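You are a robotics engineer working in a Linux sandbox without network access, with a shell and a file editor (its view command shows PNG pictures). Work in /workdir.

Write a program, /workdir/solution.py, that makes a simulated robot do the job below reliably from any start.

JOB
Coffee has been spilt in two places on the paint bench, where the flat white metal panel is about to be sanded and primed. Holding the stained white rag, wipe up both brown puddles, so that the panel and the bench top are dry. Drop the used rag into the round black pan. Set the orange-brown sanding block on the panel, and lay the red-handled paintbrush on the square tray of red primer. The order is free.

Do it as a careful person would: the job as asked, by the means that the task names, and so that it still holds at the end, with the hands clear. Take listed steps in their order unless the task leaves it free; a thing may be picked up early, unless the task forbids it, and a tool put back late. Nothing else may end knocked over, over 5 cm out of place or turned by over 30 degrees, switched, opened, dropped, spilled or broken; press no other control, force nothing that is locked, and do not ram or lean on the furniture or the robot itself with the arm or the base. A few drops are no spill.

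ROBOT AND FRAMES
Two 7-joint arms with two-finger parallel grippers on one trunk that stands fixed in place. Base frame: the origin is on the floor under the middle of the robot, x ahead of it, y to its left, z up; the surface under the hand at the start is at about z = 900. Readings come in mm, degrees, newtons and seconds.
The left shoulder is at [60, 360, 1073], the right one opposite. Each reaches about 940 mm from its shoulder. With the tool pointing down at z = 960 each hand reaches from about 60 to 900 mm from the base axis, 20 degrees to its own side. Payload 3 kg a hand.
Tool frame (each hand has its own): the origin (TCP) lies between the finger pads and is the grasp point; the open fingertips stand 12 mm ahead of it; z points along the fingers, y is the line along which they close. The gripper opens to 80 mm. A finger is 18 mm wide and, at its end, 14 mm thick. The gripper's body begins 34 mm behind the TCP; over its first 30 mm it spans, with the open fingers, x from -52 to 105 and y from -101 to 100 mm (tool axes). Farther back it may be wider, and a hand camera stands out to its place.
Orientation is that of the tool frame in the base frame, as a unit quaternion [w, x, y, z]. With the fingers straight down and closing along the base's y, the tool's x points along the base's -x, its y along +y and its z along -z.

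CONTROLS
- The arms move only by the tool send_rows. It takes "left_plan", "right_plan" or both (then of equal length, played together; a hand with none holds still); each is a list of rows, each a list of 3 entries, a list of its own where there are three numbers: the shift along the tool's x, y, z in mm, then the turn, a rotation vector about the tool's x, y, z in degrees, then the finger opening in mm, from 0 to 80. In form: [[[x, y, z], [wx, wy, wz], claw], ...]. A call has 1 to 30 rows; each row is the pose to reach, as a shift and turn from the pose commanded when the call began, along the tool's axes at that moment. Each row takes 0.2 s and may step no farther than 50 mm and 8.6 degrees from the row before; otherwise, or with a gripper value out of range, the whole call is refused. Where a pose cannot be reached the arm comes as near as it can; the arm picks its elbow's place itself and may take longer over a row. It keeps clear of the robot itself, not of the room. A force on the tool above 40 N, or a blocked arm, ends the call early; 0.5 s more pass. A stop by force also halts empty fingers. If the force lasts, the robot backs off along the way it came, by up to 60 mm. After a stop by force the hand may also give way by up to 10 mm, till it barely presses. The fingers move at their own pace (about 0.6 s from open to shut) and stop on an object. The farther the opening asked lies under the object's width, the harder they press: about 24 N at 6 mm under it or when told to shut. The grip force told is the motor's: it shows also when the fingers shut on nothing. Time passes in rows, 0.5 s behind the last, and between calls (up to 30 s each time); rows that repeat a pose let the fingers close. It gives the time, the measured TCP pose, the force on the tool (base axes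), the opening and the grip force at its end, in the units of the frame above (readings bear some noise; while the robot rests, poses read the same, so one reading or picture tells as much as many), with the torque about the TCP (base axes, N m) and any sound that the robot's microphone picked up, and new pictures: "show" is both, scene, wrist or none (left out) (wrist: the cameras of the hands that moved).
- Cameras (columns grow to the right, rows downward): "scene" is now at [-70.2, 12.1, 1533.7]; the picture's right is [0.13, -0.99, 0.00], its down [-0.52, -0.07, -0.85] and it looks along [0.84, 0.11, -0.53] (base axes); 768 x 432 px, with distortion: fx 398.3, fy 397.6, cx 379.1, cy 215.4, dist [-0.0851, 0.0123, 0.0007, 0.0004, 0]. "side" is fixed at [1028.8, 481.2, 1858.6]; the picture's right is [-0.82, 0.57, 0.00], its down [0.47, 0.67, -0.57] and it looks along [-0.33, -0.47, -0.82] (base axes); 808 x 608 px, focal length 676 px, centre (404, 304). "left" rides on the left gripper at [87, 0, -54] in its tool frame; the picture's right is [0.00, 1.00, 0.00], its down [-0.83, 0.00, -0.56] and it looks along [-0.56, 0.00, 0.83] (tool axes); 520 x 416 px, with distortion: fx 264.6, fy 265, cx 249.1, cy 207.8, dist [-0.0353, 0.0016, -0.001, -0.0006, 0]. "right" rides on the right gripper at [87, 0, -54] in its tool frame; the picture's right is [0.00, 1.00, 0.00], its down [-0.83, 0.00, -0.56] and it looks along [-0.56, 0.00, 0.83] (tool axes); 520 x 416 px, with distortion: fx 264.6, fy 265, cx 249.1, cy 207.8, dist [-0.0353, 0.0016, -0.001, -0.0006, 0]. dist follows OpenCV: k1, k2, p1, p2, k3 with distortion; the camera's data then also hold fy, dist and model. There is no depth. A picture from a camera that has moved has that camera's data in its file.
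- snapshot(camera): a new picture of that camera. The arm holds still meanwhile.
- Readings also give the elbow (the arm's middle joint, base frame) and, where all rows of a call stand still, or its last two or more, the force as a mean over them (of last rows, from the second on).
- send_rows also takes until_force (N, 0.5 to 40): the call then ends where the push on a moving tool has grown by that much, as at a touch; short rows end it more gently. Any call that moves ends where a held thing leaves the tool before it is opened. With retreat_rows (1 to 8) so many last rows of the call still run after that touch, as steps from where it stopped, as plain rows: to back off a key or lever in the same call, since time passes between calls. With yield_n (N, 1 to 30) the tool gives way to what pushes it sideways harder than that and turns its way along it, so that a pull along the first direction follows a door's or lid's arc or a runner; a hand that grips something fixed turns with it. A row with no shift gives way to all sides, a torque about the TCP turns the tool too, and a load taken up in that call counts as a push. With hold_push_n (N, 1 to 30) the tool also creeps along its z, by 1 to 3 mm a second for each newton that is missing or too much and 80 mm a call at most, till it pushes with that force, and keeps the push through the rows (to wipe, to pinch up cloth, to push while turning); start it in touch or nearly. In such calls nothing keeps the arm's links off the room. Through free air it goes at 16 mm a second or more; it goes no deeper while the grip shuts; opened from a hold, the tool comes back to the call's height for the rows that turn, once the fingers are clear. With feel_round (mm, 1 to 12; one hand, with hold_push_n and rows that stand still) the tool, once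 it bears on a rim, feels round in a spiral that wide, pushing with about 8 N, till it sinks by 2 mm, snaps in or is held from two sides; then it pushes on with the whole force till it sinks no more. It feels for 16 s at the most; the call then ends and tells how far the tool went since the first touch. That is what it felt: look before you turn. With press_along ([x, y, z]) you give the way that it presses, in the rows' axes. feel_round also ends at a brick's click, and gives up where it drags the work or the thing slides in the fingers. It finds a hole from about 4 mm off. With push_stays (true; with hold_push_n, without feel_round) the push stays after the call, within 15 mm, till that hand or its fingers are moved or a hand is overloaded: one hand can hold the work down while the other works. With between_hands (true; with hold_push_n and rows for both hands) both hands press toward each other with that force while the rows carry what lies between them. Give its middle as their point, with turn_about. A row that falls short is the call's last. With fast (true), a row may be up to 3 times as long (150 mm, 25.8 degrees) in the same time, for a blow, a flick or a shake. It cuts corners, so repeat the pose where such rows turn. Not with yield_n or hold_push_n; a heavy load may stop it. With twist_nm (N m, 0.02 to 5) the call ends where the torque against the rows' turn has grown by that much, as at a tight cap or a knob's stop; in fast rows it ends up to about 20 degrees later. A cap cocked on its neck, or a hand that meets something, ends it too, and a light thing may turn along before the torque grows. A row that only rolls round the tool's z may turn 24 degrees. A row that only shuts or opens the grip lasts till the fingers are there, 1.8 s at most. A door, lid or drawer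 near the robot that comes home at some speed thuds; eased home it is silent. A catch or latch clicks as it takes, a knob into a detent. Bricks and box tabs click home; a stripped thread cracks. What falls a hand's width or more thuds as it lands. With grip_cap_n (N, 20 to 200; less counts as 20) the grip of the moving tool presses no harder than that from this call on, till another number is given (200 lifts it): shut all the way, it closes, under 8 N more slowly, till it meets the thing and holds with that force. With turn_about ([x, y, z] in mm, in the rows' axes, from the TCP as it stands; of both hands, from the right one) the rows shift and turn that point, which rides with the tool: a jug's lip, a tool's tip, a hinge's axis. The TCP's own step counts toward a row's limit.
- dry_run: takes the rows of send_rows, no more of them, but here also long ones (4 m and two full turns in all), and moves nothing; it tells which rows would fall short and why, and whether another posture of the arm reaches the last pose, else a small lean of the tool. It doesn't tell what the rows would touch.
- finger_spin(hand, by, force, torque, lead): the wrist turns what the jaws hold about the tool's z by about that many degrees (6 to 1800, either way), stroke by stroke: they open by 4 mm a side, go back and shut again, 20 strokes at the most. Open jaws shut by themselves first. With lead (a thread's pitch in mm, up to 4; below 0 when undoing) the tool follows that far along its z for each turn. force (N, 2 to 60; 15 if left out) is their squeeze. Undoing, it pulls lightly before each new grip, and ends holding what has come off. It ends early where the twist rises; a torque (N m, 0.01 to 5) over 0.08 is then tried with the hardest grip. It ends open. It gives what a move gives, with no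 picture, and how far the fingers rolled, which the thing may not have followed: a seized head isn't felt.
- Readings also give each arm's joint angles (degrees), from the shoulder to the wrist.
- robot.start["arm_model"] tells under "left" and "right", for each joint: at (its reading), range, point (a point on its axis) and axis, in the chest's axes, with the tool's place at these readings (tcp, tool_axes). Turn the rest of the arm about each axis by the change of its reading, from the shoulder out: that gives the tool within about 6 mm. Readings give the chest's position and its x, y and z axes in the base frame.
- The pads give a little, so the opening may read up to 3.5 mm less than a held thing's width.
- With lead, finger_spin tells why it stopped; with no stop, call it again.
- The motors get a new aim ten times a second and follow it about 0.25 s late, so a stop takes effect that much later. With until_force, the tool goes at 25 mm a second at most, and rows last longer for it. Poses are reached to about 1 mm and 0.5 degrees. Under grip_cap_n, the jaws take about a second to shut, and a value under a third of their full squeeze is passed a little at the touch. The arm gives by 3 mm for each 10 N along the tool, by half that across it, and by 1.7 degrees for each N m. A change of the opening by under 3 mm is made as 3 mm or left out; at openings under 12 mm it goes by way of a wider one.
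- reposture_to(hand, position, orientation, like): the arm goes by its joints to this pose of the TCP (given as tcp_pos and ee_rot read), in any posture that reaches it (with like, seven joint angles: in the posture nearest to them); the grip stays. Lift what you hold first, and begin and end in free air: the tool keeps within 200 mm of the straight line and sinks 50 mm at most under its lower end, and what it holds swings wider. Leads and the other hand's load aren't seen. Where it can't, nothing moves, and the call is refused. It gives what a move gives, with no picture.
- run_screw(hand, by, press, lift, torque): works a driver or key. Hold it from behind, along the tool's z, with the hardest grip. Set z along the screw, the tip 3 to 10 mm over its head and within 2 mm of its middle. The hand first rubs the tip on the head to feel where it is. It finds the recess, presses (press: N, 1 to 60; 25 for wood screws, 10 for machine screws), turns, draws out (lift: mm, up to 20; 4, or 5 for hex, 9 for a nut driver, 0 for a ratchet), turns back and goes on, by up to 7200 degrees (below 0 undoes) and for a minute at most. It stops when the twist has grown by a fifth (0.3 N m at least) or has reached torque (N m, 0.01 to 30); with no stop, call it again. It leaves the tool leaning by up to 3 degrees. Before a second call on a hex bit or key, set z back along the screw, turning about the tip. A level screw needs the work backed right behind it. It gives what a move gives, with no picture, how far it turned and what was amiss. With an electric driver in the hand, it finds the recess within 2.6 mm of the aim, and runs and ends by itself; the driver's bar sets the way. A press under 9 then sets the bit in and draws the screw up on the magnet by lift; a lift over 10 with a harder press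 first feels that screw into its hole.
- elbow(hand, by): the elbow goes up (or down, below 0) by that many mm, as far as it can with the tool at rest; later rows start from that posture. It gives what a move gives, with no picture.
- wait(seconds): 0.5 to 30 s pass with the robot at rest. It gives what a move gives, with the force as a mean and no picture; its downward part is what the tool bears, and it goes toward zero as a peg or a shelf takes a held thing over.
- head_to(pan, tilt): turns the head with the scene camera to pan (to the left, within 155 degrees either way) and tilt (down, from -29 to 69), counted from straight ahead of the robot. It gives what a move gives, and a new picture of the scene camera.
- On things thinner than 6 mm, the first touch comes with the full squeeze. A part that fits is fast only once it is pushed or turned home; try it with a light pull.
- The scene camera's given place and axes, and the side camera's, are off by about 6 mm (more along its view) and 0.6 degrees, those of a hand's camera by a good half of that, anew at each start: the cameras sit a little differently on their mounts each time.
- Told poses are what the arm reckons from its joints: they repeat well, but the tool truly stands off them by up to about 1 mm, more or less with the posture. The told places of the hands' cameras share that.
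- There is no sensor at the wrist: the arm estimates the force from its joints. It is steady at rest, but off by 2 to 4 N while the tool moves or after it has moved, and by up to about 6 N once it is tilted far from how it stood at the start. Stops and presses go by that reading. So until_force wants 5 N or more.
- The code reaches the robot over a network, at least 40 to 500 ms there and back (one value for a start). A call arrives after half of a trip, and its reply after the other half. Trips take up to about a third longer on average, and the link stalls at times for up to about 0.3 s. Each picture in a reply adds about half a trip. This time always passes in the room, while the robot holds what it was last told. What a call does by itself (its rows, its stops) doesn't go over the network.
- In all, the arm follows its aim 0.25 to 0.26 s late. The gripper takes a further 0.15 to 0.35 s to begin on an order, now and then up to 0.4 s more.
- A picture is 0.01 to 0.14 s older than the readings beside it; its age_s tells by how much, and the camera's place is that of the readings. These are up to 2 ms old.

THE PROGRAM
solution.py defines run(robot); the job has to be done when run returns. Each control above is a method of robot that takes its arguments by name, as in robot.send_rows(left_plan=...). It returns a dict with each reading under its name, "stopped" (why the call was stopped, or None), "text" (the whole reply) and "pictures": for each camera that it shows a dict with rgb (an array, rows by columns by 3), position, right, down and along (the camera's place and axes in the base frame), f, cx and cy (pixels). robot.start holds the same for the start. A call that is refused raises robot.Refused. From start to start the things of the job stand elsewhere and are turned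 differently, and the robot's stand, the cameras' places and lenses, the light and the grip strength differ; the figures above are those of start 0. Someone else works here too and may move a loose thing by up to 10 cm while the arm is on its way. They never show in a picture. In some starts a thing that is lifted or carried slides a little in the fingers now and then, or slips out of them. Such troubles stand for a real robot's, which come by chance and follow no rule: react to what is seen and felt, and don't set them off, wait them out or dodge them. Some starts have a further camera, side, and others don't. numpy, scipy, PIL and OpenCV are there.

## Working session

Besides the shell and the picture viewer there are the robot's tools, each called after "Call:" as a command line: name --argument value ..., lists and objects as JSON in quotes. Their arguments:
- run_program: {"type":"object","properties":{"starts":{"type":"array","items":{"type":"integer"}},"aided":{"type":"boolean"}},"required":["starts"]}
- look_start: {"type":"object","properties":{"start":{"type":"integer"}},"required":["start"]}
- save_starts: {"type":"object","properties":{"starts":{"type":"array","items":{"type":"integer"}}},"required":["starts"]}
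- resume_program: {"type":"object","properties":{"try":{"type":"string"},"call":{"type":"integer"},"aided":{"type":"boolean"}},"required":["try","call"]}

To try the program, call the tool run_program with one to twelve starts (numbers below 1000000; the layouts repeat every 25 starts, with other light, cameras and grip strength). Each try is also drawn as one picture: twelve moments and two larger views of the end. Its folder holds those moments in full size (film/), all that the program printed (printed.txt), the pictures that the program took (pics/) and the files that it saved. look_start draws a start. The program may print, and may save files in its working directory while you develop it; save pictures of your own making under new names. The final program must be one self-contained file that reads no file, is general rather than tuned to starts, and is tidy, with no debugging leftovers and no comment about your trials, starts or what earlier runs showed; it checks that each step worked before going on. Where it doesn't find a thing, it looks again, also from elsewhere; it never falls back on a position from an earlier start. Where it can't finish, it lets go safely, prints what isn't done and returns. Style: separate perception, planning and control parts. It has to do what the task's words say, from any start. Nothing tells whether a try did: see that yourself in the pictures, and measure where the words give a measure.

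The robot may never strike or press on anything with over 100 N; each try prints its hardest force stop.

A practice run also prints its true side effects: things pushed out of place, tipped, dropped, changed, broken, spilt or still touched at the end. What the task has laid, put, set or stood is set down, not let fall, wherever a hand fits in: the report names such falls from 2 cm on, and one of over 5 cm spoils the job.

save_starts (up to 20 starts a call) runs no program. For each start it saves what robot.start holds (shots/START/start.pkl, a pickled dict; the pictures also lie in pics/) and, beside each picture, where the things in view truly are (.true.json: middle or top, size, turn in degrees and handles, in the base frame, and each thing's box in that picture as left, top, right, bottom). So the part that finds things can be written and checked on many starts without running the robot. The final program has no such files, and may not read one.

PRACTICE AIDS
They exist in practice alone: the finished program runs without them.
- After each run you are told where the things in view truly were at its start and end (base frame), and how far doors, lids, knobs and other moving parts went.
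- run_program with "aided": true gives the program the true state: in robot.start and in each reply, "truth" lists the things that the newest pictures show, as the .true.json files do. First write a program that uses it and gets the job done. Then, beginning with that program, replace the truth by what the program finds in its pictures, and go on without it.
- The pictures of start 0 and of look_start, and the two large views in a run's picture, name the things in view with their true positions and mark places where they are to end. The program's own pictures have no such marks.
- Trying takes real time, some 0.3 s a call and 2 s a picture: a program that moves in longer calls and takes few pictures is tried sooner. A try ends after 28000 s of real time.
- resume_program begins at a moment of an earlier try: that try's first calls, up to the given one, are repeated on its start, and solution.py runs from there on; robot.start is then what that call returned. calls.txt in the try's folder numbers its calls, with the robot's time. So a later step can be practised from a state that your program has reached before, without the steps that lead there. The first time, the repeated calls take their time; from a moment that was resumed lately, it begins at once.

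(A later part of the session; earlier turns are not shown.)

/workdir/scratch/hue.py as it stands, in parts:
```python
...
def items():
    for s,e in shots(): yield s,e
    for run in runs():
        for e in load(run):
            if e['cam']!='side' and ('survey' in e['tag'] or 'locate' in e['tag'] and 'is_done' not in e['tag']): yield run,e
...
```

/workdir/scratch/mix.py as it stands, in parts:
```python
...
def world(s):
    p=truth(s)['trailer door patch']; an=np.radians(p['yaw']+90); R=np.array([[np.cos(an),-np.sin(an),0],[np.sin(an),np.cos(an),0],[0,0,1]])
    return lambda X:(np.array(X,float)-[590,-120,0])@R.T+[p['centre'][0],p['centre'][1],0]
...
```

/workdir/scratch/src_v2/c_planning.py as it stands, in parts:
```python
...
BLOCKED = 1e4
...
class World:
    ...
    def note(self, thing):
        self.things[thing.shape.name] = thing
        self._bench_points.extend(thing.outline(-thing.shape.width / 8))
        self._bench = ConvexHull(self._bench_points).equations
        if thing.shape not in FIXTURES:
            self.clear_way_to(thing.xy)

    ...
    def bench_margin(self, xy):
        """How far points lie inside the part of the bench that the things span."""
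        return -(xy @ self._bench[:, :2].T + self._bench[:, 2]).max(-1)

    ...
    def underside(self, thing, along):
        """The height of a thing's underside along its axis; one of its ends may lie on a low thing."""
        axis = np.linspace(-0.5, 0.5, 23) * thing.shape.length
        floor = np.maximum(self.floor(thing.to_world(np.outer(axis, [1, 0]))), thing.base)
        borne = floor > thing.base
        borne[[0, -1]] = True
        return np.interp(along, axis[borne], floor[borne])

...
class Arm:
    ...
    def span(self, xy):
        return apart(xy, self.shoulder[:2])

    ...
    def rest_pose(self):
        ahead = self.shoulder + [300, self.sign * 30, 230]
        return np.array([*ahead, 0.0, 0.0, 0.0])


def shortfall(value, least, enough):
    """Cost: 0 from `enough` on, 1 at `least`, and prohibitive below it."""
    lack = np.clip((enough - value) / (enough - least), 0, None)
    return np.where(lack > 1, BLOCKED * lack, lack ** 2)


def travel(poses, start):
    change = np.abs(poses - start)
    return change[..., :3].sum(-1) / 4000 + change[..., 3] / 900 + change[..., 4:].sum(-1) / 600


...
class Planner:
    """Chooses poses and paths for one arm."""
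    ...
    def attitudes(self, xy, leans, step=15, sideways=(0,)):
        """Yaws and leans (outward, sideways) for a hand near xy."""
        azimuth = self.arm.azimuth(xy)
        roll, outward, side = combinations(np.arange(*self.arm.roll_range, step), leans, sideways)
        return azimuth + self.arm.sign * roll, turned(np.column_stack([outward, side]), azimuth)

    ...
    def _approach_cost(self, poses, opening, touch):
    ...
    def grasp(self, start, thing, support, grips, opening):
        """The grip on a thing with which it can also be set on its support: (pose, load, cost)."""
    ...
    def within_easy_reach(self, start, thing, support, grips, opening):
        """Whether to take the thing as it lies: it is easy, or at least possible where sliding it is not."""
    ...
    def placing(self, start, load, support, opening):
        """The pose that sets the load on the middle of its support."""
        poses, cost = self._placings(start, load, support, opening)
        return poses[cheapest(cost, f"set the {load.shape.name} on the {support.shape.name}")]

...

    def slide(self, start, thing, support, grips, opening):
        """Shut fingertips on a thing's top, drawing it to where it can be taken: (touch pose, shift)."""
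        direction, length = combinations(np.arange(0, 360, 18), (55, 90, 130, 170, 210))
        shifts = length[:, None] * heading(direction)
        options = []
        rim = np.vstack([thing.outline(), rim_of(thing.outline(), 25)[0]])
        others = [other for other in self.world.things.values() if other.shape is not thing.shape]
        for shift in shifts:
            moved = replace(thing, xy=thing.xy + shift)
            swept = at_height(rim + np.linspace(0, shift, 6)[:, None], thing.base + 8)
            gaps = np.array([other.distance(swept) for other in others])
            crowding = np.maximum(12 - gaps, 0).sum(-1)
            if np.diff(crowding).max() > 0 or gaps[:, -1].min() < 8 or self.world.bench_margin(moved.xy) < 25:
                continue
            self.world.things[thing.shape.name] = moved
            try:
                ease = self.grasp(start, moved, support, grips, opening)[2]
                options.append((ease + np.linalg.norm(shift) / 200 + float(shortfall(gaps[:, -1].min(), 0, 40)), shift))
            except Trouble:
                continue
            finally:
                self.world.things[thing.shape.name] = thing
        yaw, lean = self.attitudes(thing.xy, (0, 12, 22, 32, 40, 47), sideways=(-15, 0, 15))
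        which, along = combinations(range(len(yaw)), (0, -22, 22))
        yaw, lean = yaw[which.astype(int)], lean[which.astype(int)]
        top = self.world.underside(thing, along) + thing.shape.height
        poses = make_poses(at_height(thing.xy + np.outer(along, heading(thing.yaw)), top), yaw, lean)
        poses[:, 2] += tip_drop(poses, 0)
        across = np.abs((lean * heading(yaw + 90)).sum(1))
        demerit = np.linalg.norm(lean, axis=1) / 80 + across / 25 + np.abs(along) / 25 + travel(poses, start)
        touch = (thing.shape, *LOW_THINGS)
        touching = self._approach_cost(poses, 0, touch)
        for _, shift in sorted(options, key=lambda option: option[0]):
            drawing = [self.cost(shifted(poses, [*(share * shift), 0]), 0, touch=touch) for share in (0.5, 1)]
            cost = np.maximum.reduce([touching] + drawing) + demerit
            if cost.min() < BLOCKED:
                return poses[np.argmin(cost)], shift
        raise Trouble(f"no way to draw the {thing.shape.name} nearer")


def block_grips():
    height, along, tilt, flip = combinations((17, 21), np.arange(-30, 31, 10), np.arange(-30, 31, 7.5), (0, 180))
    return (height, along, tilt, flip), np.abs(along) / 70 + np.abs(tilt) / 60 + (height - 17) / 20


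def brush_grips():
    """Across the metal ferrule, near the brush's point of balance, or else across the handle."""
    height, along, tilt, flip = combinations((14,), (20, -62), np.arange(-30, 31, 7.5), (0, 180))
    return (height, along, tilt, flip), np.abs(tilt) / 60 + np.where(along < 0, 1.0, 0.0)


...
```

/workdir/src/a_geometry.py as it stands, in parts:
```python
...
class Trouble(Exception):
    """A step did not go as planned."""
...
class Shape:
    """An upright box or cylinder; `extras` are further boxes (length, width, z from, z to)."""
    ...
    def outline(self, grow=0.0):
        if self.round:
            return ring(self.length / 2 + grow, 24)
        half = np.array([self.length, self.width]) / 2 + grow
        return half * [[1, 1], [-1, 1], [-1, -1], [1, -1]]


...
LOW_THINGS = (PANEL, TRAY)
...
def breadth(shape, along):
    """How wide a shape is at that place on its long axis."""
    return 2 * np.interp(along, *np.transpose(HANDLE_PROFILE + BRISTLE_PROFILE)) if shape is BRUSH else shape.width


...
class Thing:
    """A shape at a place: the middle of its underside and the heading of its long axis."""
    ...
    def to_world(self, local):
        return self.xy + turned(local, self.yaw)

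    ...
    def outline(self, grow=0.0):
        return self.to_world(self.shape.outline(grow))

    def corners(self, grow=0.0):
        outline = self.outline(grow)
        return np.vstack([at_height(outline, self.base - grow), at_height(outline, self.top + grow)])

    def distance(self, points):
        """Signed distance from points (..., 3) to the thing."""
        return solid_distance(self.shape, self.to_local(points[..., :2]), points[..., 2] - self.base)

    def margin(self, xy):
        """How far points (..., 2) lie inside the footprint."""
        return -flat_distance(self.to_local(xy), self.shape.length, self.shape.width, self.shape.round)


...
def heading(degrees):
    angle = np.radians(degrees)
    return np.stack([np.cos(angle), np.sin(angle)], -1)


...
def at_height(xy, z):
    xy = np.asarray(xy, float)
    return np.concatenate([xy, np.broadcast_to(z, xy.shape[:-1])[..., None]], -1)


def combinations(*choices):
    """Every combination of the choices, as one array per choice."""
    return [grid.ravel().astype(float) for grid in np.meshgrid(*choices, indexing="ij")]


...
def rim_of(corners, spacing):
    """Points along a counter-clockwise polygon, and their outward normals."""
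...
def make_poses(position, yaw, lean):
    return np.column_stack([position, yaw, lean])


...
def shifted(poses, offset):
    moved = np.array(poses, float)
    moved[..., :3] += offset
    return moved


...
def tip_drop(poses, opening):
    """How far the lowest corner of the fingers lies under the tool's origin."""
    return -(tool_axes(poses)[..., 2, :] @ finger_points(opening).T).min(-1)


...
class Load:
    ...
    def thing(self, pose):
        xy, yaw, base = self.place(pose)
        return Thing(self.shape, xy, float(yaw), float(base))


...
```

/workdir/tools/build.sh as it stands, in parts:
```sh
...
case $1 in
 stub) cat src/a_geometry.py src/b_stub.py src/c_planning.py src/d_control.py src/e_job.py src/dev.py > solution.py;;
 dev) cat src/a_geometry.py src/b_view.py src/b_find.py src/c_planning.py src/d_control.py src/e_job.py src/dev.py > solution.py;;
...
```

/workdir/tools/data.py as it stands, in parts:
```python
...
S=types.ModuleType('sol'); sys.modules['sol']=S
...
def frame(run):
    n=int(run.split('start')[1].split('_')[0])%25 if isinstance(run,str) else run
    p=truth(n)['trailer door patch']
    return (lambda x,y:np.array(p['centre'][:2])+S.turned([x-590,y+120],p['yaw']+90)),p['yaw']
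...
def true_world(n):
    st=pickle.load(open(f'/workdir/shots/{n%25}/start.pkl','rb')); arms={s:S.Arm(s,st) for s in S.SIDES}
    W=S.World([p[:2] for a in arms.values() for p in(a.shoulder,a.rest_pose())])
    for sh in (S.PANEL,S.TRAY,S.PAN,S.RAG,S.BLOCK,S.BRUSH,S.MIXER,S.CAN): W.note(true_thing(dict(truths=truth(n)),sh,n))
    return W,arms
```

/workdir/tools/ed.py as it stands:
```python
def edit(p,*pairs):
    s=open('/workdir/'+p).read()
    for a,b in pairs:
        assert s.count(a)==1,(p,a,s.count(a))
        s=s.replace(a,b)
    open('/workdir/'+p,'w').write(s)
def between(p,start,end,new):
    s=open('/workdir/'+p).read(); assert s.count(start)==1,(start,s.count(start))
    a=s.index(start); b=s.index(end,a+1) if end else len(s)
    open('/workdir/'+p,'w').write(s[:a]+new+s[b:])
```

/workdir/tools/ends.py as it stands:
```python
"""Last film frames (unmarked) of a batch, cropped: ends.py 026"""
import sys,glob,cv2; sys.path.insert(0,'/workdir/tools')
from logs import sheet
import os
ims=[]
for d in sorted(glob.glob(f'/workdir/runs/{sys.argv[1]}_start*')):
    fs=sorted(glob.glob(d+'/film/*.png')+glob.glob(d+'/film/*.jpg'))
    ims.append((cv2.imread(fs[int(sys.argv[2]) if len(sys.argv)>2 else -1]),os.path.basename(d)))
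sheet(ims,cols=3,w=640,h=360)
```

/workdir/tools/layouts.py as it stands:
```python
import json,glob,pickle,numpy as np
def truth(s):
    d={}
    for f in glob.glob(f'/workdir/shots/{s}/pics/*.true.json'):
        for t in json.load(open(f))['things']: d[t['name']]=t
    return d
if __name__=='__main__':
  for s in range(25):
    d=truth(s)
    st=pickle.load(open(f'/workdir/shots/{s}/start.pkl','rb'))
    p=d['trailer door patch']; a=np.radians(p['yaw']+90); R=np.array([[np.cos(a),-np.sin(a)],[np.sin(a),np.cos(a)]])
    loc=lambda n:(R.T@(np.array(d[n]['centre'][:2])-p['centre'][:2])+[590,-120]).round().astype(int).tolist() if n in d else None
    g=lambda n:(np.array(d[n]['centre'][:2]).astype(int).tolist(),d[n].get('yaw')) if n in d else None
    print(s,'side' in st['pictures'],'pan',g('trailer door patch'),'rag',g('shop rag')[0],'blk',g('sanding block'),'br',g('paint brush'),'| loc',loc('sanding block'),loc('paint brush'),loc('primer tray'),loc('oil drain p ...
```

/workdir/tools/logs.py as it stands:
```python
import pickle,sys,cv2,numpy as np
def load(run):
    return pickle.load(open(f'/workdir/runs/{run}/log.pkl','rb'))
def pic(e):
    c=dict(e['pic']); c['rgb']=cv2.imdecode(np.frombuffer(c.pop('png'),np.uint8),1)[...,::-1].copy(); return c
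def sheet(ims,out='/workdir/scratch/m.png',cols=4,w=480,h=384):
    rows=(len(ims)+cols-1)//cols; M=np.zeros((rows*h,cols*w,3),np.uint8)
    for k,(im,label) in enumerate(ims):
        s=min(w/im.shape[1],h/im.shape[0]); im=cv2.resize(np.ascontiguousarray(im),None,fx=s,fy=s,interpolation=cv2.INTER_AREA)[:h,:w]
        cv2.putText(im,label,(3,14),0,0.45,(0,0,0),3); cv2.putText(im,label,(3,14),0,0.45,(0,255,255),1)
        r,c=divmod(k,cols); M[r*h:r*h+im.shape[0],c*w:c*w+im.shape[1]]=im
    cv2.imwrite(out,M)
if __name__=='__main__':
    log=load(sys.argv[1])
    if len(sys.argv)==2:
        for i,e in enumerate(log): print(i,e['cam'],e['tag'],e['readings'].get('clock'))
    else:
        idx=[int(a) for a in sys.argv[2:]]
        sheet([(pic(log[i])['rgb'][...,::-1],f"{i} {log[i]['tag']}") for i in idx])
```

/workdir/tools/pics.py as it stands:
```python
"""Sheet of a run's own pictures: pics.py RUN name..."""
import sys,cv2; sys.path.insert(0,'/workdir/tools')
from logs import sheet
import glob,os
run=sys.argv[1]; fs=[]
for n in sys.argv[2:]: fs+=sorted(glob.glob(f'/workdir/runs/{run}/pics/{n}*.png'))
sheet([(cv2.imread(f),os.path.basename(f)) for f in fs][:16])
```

View /workdir/runs/027_start216/film.png

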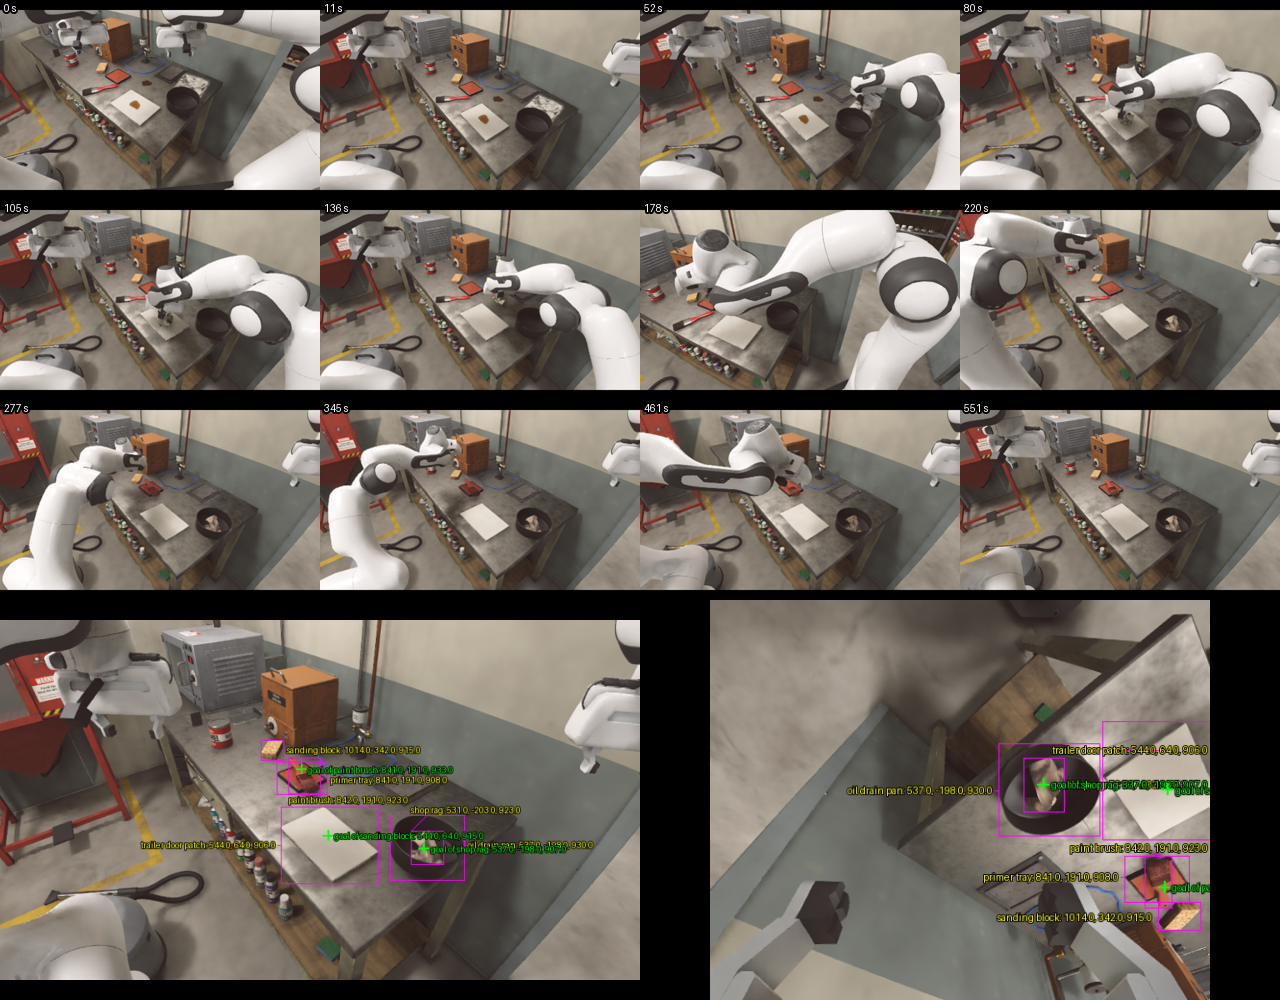

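```bash
cd /workdir && cp solution.py scratch/final_v3.py && python3 tools/ends.py 027 && cp scratch/m.png scratch/ends027.png; ls runs/027_start216/pics/*.png | xargs -n1 basename | tr '\n' ' '; sed -n '90,208p' runs/027_start216/calls.txt | awk '{printf "%s:%s:%s ", $1,$2,substr($4,1,4)}'
```

```text
000_left.png 000_right.png 000_scene.png 000_side.png 004_scene.png 005_scene.png 006_scene.png 007_left.png 008_right.png 011_right.png 014_right.png 017_right.png 020_right.png 035_right.png 055_right.png 059_right.png 077_right.png 078_scene.png 079_scene.png 080_scene.png 081_left.png 082_right.png 084_right.png 086_right.png 091_right.png 093_right.png 099_left.png 102_left.png 105_left.png 109_left.png 113_left.png 114_scene.png 119_left.png 121_left.png 124_left.png 126_left.png 128_left.png 131_left.png 134_left.png 137_left.png 140_left.png 143_left.png 147_left.png 149_left.png 153_left.png 156_left.png 158_left.png 161_left.png 164_left.png 168_left.png 172_left.png 174_left.png 178_left.png 182_left.png 184_left.png 188_left.png 192_left.png 194_left.png 198_left.png 200_left.png 203_left.png 206_left.png 208_left.png 213_left.png 216_left.png 218_left.png 223_left.png 226_left.png 228_left.png 233_left.png 236_left.png 238_left.png 242_left.png 244_left.png 90:246.7:send 91:248.4:send 92:250.5:send 93:253.1:send 94:253.2:snap 95:254.8:send 96:254.8:snap 97:259.7:send 98:259.8:snap 99:263.3:send 100:263.4:snap 101:269.2:send 102:269.3:snap 103:276.9:send 104:277.0:snap 105:280.4:send 106:283.5:send 107:283.6:snap 108:285.7:send 109:288.8:send 110:288.9:snap 111:292.6:send 112:292.7:snap 113:297.1:send 114:300.9:send 115:301.0:snap 116:307.6:send 117:308.8:send 118:308.9:snap 119:314.5:send 120:314.6:snap 121:319.1:send 122:320.5:send 123:322.7:send 124:322.8:snap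 125:325.6:send 126:325.6:snap 127:331.5:send 128:331.5:snap 129:338.2:send 130:339.4:send 131:339.4:snap 132:345.1:send 133:345.1:snap 134:349.6:send 135:350.9:send 136:356.0:send 137:356.1:snap 138:362.7:send 139:363.9:send 140:364.0:snap 141:369.6:send 142:369.6:snap 143:374.4:send 144:375.8:send 145:380.9:send 146:381.0:snap 147:387.6:send 148:388.8:send 149:388.9:snap 150:394.2:send 151:394.2:snap 152:399.0:send 153:400.3:send 154:406.5:send 155:406.6:snap 156:413.2:send 157:414.4:send 158:414.5:snap 159:420.1:send 160:420.2:snap 161:424.7:send 162:426.1:send 163:428.3:send 164:428.4:snap 165:430.0:send 166:430.1:snap 167:435.9:send 168:436.0:snap 169:442.7:send 170:443.9:send 171:443.9:snap 172:449.6:send 173:449.7:snap 174:454.5:send 175:455.8:send 176:461.1:send 177:461.2:snap 178:467.9:send 179:469.1:send 180:469.2:snap 181:475.1:send 182:475.1:snap 183:479.5:send 184:480.9:send 185:487.0:send 186:487.1:snap 187:493.8:send 188:495.0:send 189:495.1:snap 190:501.0:send 191:501.1:snap 192:505.6:send 193:506.9:send 194:513.0:send 195:513.1:snap 196:519.8:send 197:521.0:send 198:521.1:snap 199:526.4:send 200:526.5:snap 201:531.1:send 202:532.5:send 203:535.8:send 204:535.9:snap 205:539.3:send 206:539.4:snap 207:546.7:send 208:551.0:send 
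```

View /workdir/scratch/ends027.png

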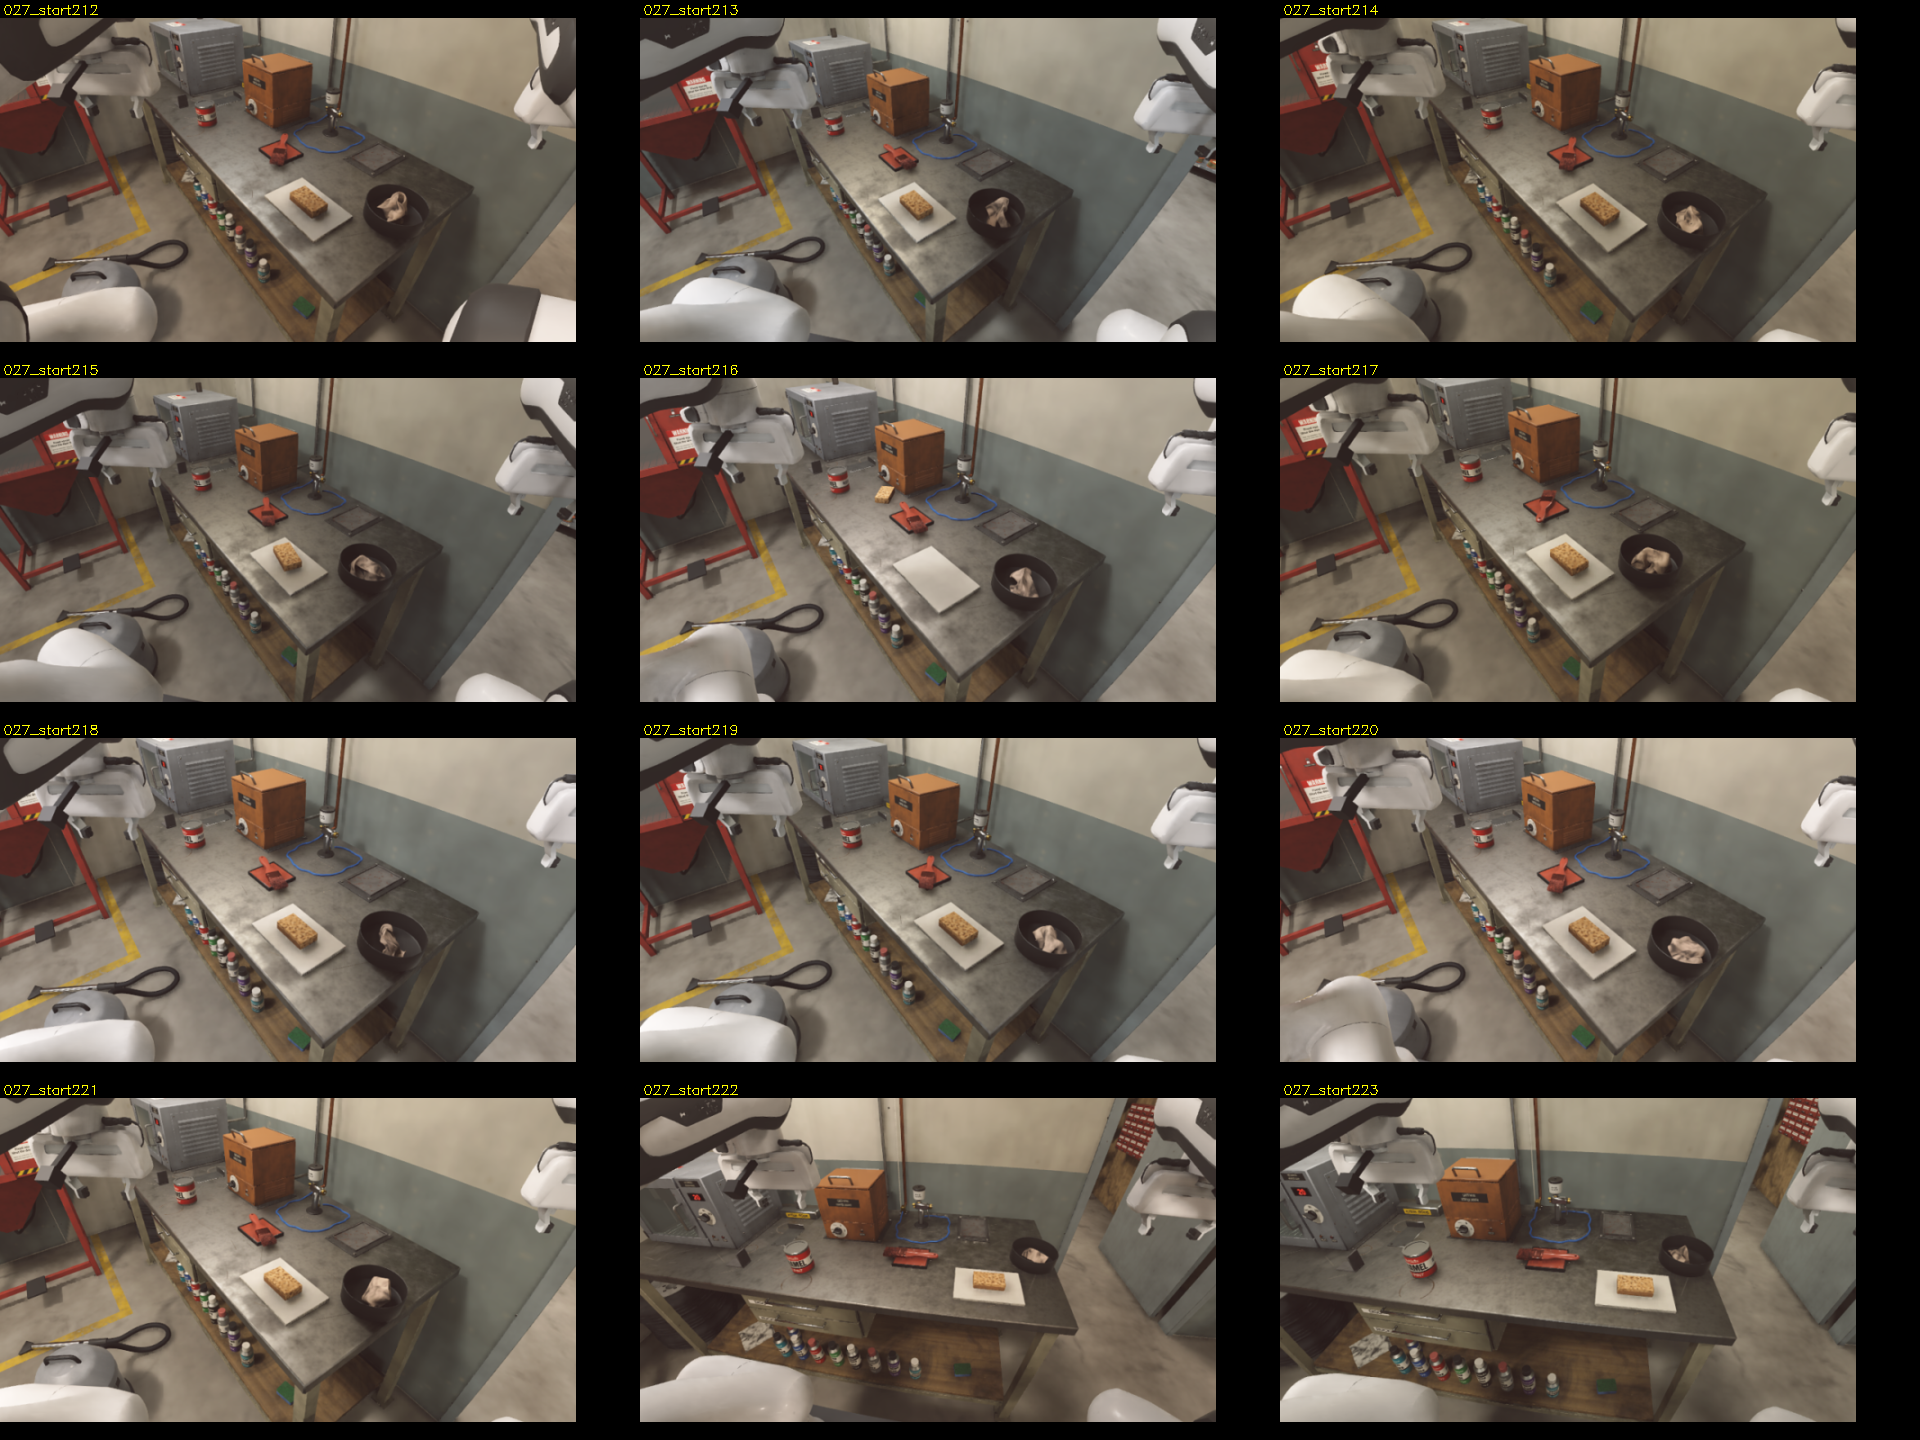

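```bash
cd /workdir && python3 tools/pics.py 027_start216 007 081 099 119 121 124 126 128 131 134 137 140 && cat > scratch/p216.py <<'EOF'
import sys; sys.path.insert(0,'/workdir/tools')
from data import *
from dataclasses import replace
W,arms=true_world(16)
W.note(S.Thing(S.BRUSH,np.array([842.,191.]),-149,916.))
W.note(S.Thing(S.HEAP,W[S.PAN].xy))
for n,t in W.things.items(): print(n,t.xy.round(),t.yaw)
b=W[S.BLOCK]; print('block',b.xy)
P=S.Planner(arms['left'],W); start=arms['left'].rest_pose(); g=S.block_grips()
for xy in ([951,317],[980,328],[1000,336],[1014,342]):
    t=replace(b,xy=np.array(xy,float)); W.note(t)
    try: print(xy,'grasp',P.grasp(start,t,W[S.PANEL],g,80)[2])
    except S.Trouble as e: print(xy,e)
    try: print(xy,'slide',[a.round() for a in P.slide(start,t,W[S.PANEL],g,80)])
    except S.Trouble as e: print(xy,e)
    print(' mixer gap',W[S.MIXER].distance(t.corners()).min(), 'span',arms['left'].span(t.xy))
a=arms['left']; print(a.upper,a.fore,a.tool_length,a.wrist_offset,a.shoulder)
EOF
OMP_NUM_THREADS=1 python3 scratch/p216.py
```

```text
panel [544.  64.] -135.0
tray [841. 191.] 45.0
pan [ 537. -198.] 45.0
rag [ 537. -198.] 0.0
sanding block [951. 317.] 179.0
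paintbrush [842. 191.] -149
paint mixer [1193.  263.] -135.0
paint can [1053.  573.] 0.0
block [951. 317.]
[951, 317] no way to take the sanding block
[951, 317] slide [array([951., 317., 945.,  -2.,  32.,  -2.]), array([-86.,  28.])]
 mixer gap 24.007457194416958 span 892.0595705041227
[980, 328] grasp 3.5886704570817303
[980, 328] slide [array([ 958.,  328.,  946., -166.,   40.,   14.]), array([-124.,   40.])]
 mixer gap 9.118576604670096 span 920.5804502204031
[1000, 336] no way to take the sanding block
[1000, 336] no way to draw the sanding block nearer
 mixer gap -5.0 span 940.3314720501489
[1014, 342] no way to take the sanding block
[1014, 342] no way to draw the sanding block nearer
 mixer gap -5.0 span 954.1956850290196
326.6127370449597 392.72128793840545 206.95965 88.01827035765075 [  59.972  359.888 1073.1  ]
```

View /workdir/scratch/m.png

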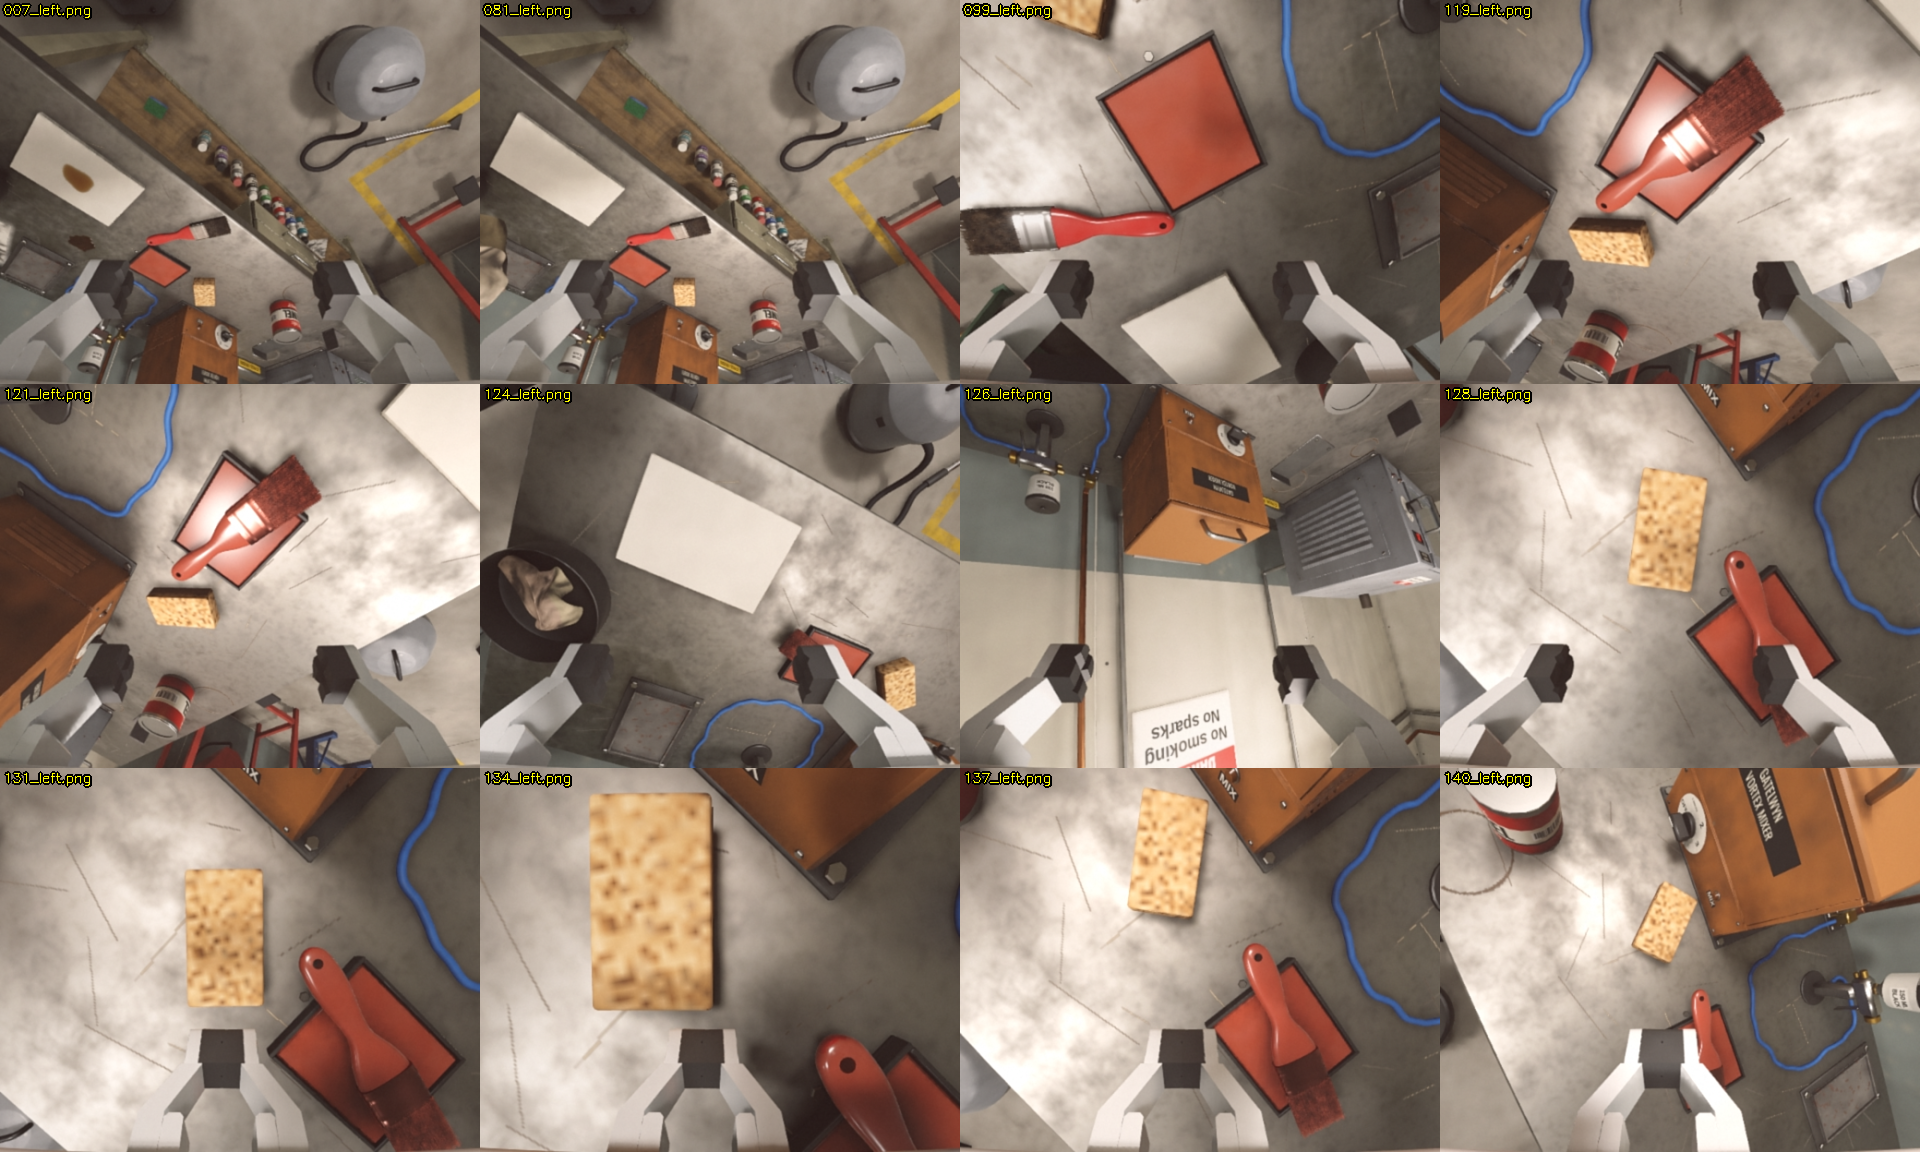

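```bash
cd /workdir && export OMP_NUM_THREADS=1 && cat > scratch/mc1.py <<'EOF'
"""Block (or brush) moved at random: can the planner still get it?"""
import sys; sys.path.insert(0,'/workdir/tools')
from data import *
from dataclasses import replace
import time
which=sys.argv[1]; N=int(sys.argv[2]); part=int(sys.argv[3])
shape,onto,g={'block':(S.BLOCK,S.PANEL,S.block_grips()),'brush':(S.BRUSH,S.TRAY,S.brush_grips())}[which]
bare=S.Shape('m',248,248,260)
out=[]
for n in range(part,25,2):
    rng=np.random.default_rng(n)
    W,arms=true_world(n); W.note(S.Thing(S.HEAP,W[S.PAN].xy))
    a=arms['left']; P=S.Planner(a,W); start=a.rest_pose()
    if which=='block':
        br=W[S.BRUSH]
        try:
            pose,load,_=P.grasp(start,br,W[S.TRAY],S.brush_grips(),80); goal=P.placing(pose,load,W[S.TRAY],80); W.note(load.thing(goal))
        except S.Trouble: W.note(S.Thing(S.BRUSH,W[S.TRAY].xy,W[S.TRAY].yaw,916.))
    b=W[shape]; loc,yaw=frame(n); k=0
    while k<N:
        t=replace(b,xy=b.xy+rng.uniform(50,100)*S.heading(rng.uniform(0,360)))
        rim=S.rim_of(t.outline(),10)[0]
        others=[replace(o,shape=bare) if o.shape is S.MIXER else o for o in W.things.values() if o.shape is not shape]
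        if max(o.margin(rim).max() for o in others)>-4: continue
        k+=1
        import copy
        W2=copy.deepcopy(W); W2.things={k_:v for k_,v in W.things.items()}; W2.note(t); P=S.Planner(a,W2)
        t0=time.time()
        if P.within_easy_reach(start,t,W[onto],g,80): r='take'
        else:
            try: P.slide(start,t,W[onto],g,80); r='slide'
            except S.Trouble: r='FAIL'
        near=min(a.span(p) for p in rim)
        out.append(r)
        if r=='FAIL': print(n,t.xy.round(),round(t.yaw),'span',round(a.span(t.xy)),'nearest rim',round(near),'mixer gap',round(-others[[o.shape for o in others].index(bare)].margin(rim).max()),'can gap',round(-W[S.CAN].margin(rim).max()),flush=True)
print({r:out.count(r) for r in set(out)})
EOF
(timeout 560 python3 scratch/mc1.py block 12 0 > scratch/o0.txt 2>&1 &) ; timeout 560 python3 scratch/mc1.py block 12 1 > scratch/o1.txt 2>&1; sleep 15; cat scratch/o0.txt scratch/o1.txt
```

```text
2 [1011.  396.] -83 span 951 nearest rim 917 mixer gap 90 can gap 9
2 [997. 386.] -83 span 937 nearest rim 903 mixer gap 92 can gap 24
2 [1001.  358.] -83 span 941 nearest rim 905 mixer gap 70 can gap 48
6 [1005.  445.] 115 span 949 nearest rim 903 mixer gap 77 can gap 36
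6 [995. 379.] 115 span 935 nearest rim 887 mixer gap 38 can gap 100
6 [1004.  443.] 115 span 947 nearest rim 902 mixer gap 76 can gap 39
12 [967. 540.] 94 span 924 nearest rim 889 mixer gap 224 can gap 46
12 [983. 458.] 94 span 928 nearest rim 896 mixer gap 154 can gap 38
14 [992. 274.] -78 span 936 nearest rim 893 mixer gap 15 can gap 130
18 [1039.  410.] -143 span 980 nearest rim 920 mixer gap 51 can gap 64
18 [1055.  475.] -143 span 1002 nearest rim 941 mixer gap 86 can gap 4
18 [1017.  424.] -143 span 959 nearest rim 899 mixer gap 76 can gap 51
20 [1001.  340.] -107 span 941 nearest rim 899 mixer gap 16 can gap 94
3 [1010.  417.] -49 span 952 nearest rim 897 mixer gap 107 can gap 12
9 [1000.  449.] 28 span 944 nearest rim 883 mixer gap 100 can gap 31
9 [1007.  447.] 28 span 951 nearest rim 890 mixer gap 93 can gap 32
9 [1006.  444.] 28 span 950 nearest rim 889 mixer gap 91 can gap 35
11 [997. 476.] 49 span 944 nearest rim 886 mixer gap 182 can gap 7
11 [982. 540.] 49 span 939 nearest rim 880 mixer gap 238 can gap 10
11 [973. 596.] 49 span 943 nearest rim 883 mixer gap 283 can gap 50
13 [997. 491.] -145 span 946 nearest rim 886 mixer gap 87 can gap 58
15 [991. 548.] 179 span 949 nearest rim 890 mixer gap 163 can gap 11
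15 [974. 591.] 179 span 943 nearest rim 883 mixer gap 206 can gap 15
15 [998. 518.] 179 span 951 nearest rim 893 mixer gap 137 can gap 27
15 [999. 501.] 179 span 949 nearest rim 891 mixer gap 125 can gap 42
15 [998. 503.] 179 span 949 nearest rim 891 mixer gap 126 can gap 40
15 [998. 514.] 179 span 950 nearest rim 892 mixer gap 135 can gap 31
17 [1009.  512.] 90 span 961 nearest rim 924 mixer gap 126 can gap 22
17 [1046.  442.] 90 span 990 nearest rim 956 mixer gap 50 can gap 67
17 [1014.  433.] 90 span 957 nearest rim 923 mixer gap 66 can gap 85
17 [1049.  455.] 90 span 994 nearest rim 959 mixer gap 57 can gap 54
17 [982. 479.] 90 span 929 nearest rim 893 mixer gap 122 can gap 65
21 [997. 534.] 65 span 954 nearest rim 900 mixer gap 160 can gap 12
21 [1006.  479.] 65 span 953 nearest rim 901 mixer gap 115 can gap 52
21 [979. 535.] 65 span 936 nearest rim 882 mixer gap 174 can gap 27
21 [997. 489.] 65 span 946 nearest rim 893 mixer gap 129 can gap 47
23 [698. 594.] 167 span 679 nearest rim 619 mixer gap 27 can gap 6
23 [703. 630.] 167 span 697 nearest rim 637 mixer gap 30 can gap 11
23 [726. 635.] 167 span 721 nearest rim 661 mixer gap 8 can gap 35
23 [703. 618.] 167 span 693 nearest rim 633 mixer gap 28 can gap 9
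{'slide': 40, 'FAIL': 27, 'take': 77}
```

```bash
cd /workdir && export OMP_NUM_THREADS=1 && cat scratch/o0.txt | tail -1; PYTHONPATH=tools python3 - <<'EOF'
from ed import *
between('src/c_planning.py','    def slide(self','def block_grips','''    def slide(self, start, thing, support, grips, opening):
        """Shut fingertips on a thing's top, drawing it to where it can be taken: (touch pose, shift)."""
        poses, touching, demerit = self._touches(start, thing)
        for shift in self._useful_shifts(start, thing, support, grips, opening) if len(poses) else ():
            drawing = [self.cost(shifted(poses, [*(share * shift), 0]), 0, touch=(thing.shape, *LOW_THINGS))
                       for share in (0.5, 1)]
            cost = np.maximum.reduce([touching] + drawing) + demerit
            if cost.min() < BLOCKED:
                return poses[np.argmin(cost)], shift
        raise Trouble(f"no way to draw the {thing.shape.name} nearer")

    def _touches(self, start, thing):
        """The best poses that set shut fingertips on a thing's top, with their cost and their demerit."""
        yaw, lean = self.attitudes(thing.xy, (0, 12, 22, 32, 40, 47, 54), sideways=(-15, 0, 15))
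        which, along, side = combinations(range(len(yaw)), (0, -21, 21, -33, 33, -42, 42), (0, -1, 1))
        yaw, lean = yaw[which.astype(int)], lean[which.astype(int)]
        spots = np.column_stack([along, side * np.maximum(breadth(thing.shape, along) / 2 - 14, 0)])
        top = self.world.underside(thing, along) + thing.shape.height
        poses = make_poses(at_height(thing.to_world(spots), top), yaw, lean)
        poses[:, 2] += tip_drop(poses, 0)
        crooked = np.abs((lean * heading(yaw + 90)).sum(1))
        demerit = (np.linalg.norm(lean, axis=1) / 80 + crooked / 25 + np.abs(along) / 25 + np.abs(side)
                   + travel(poses, start))
        cost = np.full(len(poses), np.inf)
        for batch in np.array_split(np.argsort(demerit), len(poses) // 1000):
            if np.count_nonzero(cost < BLOCKED) < 150:
                cost[batch] = self._approach_cost(poses[batch], 0, (thing.shape, *LOW_THINGS))
        fit = cost < BLOCKED
        return poses[fit], cost[fit], demerit[fit]

    def _useful_shifts(self, start, thing, support, grips, opening):
        """Clear, straight ways along the bench after which a thing can be taken, the best first."""
        direction, length = combinations(np.arange(0, 360, 18), (55, 90, 130, 170, 210))
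        options = []
        rim = np.vstack([thing.outline(), rim_of(thing.outline(), 25)[0]])
        others = [other for other in self.world.things.values() if other.shape is not thing.shape]
        for shift in length[:, None] * heading(direction):
            moved = replace(thing, xy=thing.xy + shift)
            swept = at_height(rim + np.linspace(0, shift, 6)[:, None], thing.base + 8)
            gaps = np.array([other.distance(swept) for other in others])
            crowding = np.maximum(12 - gaps, 0).sum(-1)
            if np.diff(crowding).max() > 0 or gaps[:, -1].min() < 8 or self.world.bench_margin(moved.xy) < 25:
                continue
            self.world.things[thing.shape.name] = moved
            try:
                ease = self.grasp(start, moved, support, grips, opening)[2]
                options.append((ease + np.linalg.norm(shift) / 200 + float(shortfall(gaps[:, -1].min(), 0, 40)), shift))
            except Trouble:
                continue
            finally:
                self.world.things[thing.shape.name] = thing
        return [shift for _, shift in sorted(options, key=lambda option: option[0])]


''')
edit('scratch/mc1.py',("'can gap',round(-W[S.CAN].margin(rim).max()),flush","'can gap',round(-W[S.CAN].margin(rim).max()),'touches',len(P._touches(start,t)[0]),'shifts',len(P._useful_shifts(start,t,W[onto],g,80)),flush"))
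EOF
python3 scratch/p216.py | tail -13; (timeout 500 python3 scratch/mc1.py block 12 0 > scratch/o0.txt 2>&1 &) ; timeout 500 python3 scratch/mc1.py block 12 1 > scratch/o1.txt 2>&1; sleep 40; cat scratch/o0.txt scratch/o1.txt
```

```text
{'FAIL': 13, 'take': 72, 'slide': 71}
[951, 317] no way to take the sanding block
[951, 317] slide [array([951., 317., 945.,  -2.,  32.,  -2.]), array([-86.,  28.])]
 mixer gap 24.007457194416958 span 892.0595705041227
[980, 328] grasp 3.5886704570817303
[980, 328] slide [array([ 959.,  328.,  946., -166.,   40.,   14.]), array([-124.,   40.])]
 mixer gap 9.118576604670096 span 920.5804502204031
[1000, 336] no way to take the sanding block
[1000, 336] slide [array([ 967.,  337.,  945., -165.,   47.,   14.]), array([-124.,   40.])]
 mixer gap -5.0 span 940.3314720501489
[1014, 342] no way to take the sanding block
[1014, 342] slide [array([ 972.,  343.,  945., -165.,   47.,   14.]), array([-170.,    0.])]
 mixer gap -5.0 span 954.1956850290196
326.6127370449597 392.72128793840545 206.95965 88.01827035765075 [  59.972  359.888 1073.1  ]
2 [1011.  396.] -83 span 951 nearest rim 917 mixer gap 90 can gap 9 touches 0 shifts 2
2 [1001.  358.] -83 span 941 nearest rim 905 mixer gap 70 can gap 48 touches 0 shifts 2
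18 [1039.  410.] -143 span 980 nearest rim 920 mixer gap 51 can gap 64 touches 0 shifts 15
18 [1055.  475.] -143 span 1002 nearest rim 941 mixer gap 86 can gap 4 touches 0 shifts 6
{'FAIL': 4, 'slide': 80, 'take': 72}
17 [1009.  512.] 90 span 961 nearest rim 924 mixer gap 126 can gap 22 touches 0 shifts 2
17 [1046.  442.] 90 span 990 nearest rim 956 mixer gap 50 can gap 67 touches 0 shifts 1
17 [1014.  433.] 90 span 957 nearest rim 923 mixer gap 66 can gap 85 touches 0 shifts 1
17 [1049.  455.] 90 span 994 nearest rim 959 mixer gap 57 can gap 54 touches 0 shifts 1
23 [703. 630.] 167 span 697 nearest rim 637 mixer gap 30 can gap 11 touches 69 shifts 1
23 [726. 635.] 167 span 721 nearest rim 661 mixer gap 8 can gap 35 touches 95 shifts 1
23 [703. 618.] 167 span 693 nearest rim 633 mixer gap 28 can gap 9 touches 46 shifts 3
{'take': 77, 'FAIL': 7, 'slide': 60}
```

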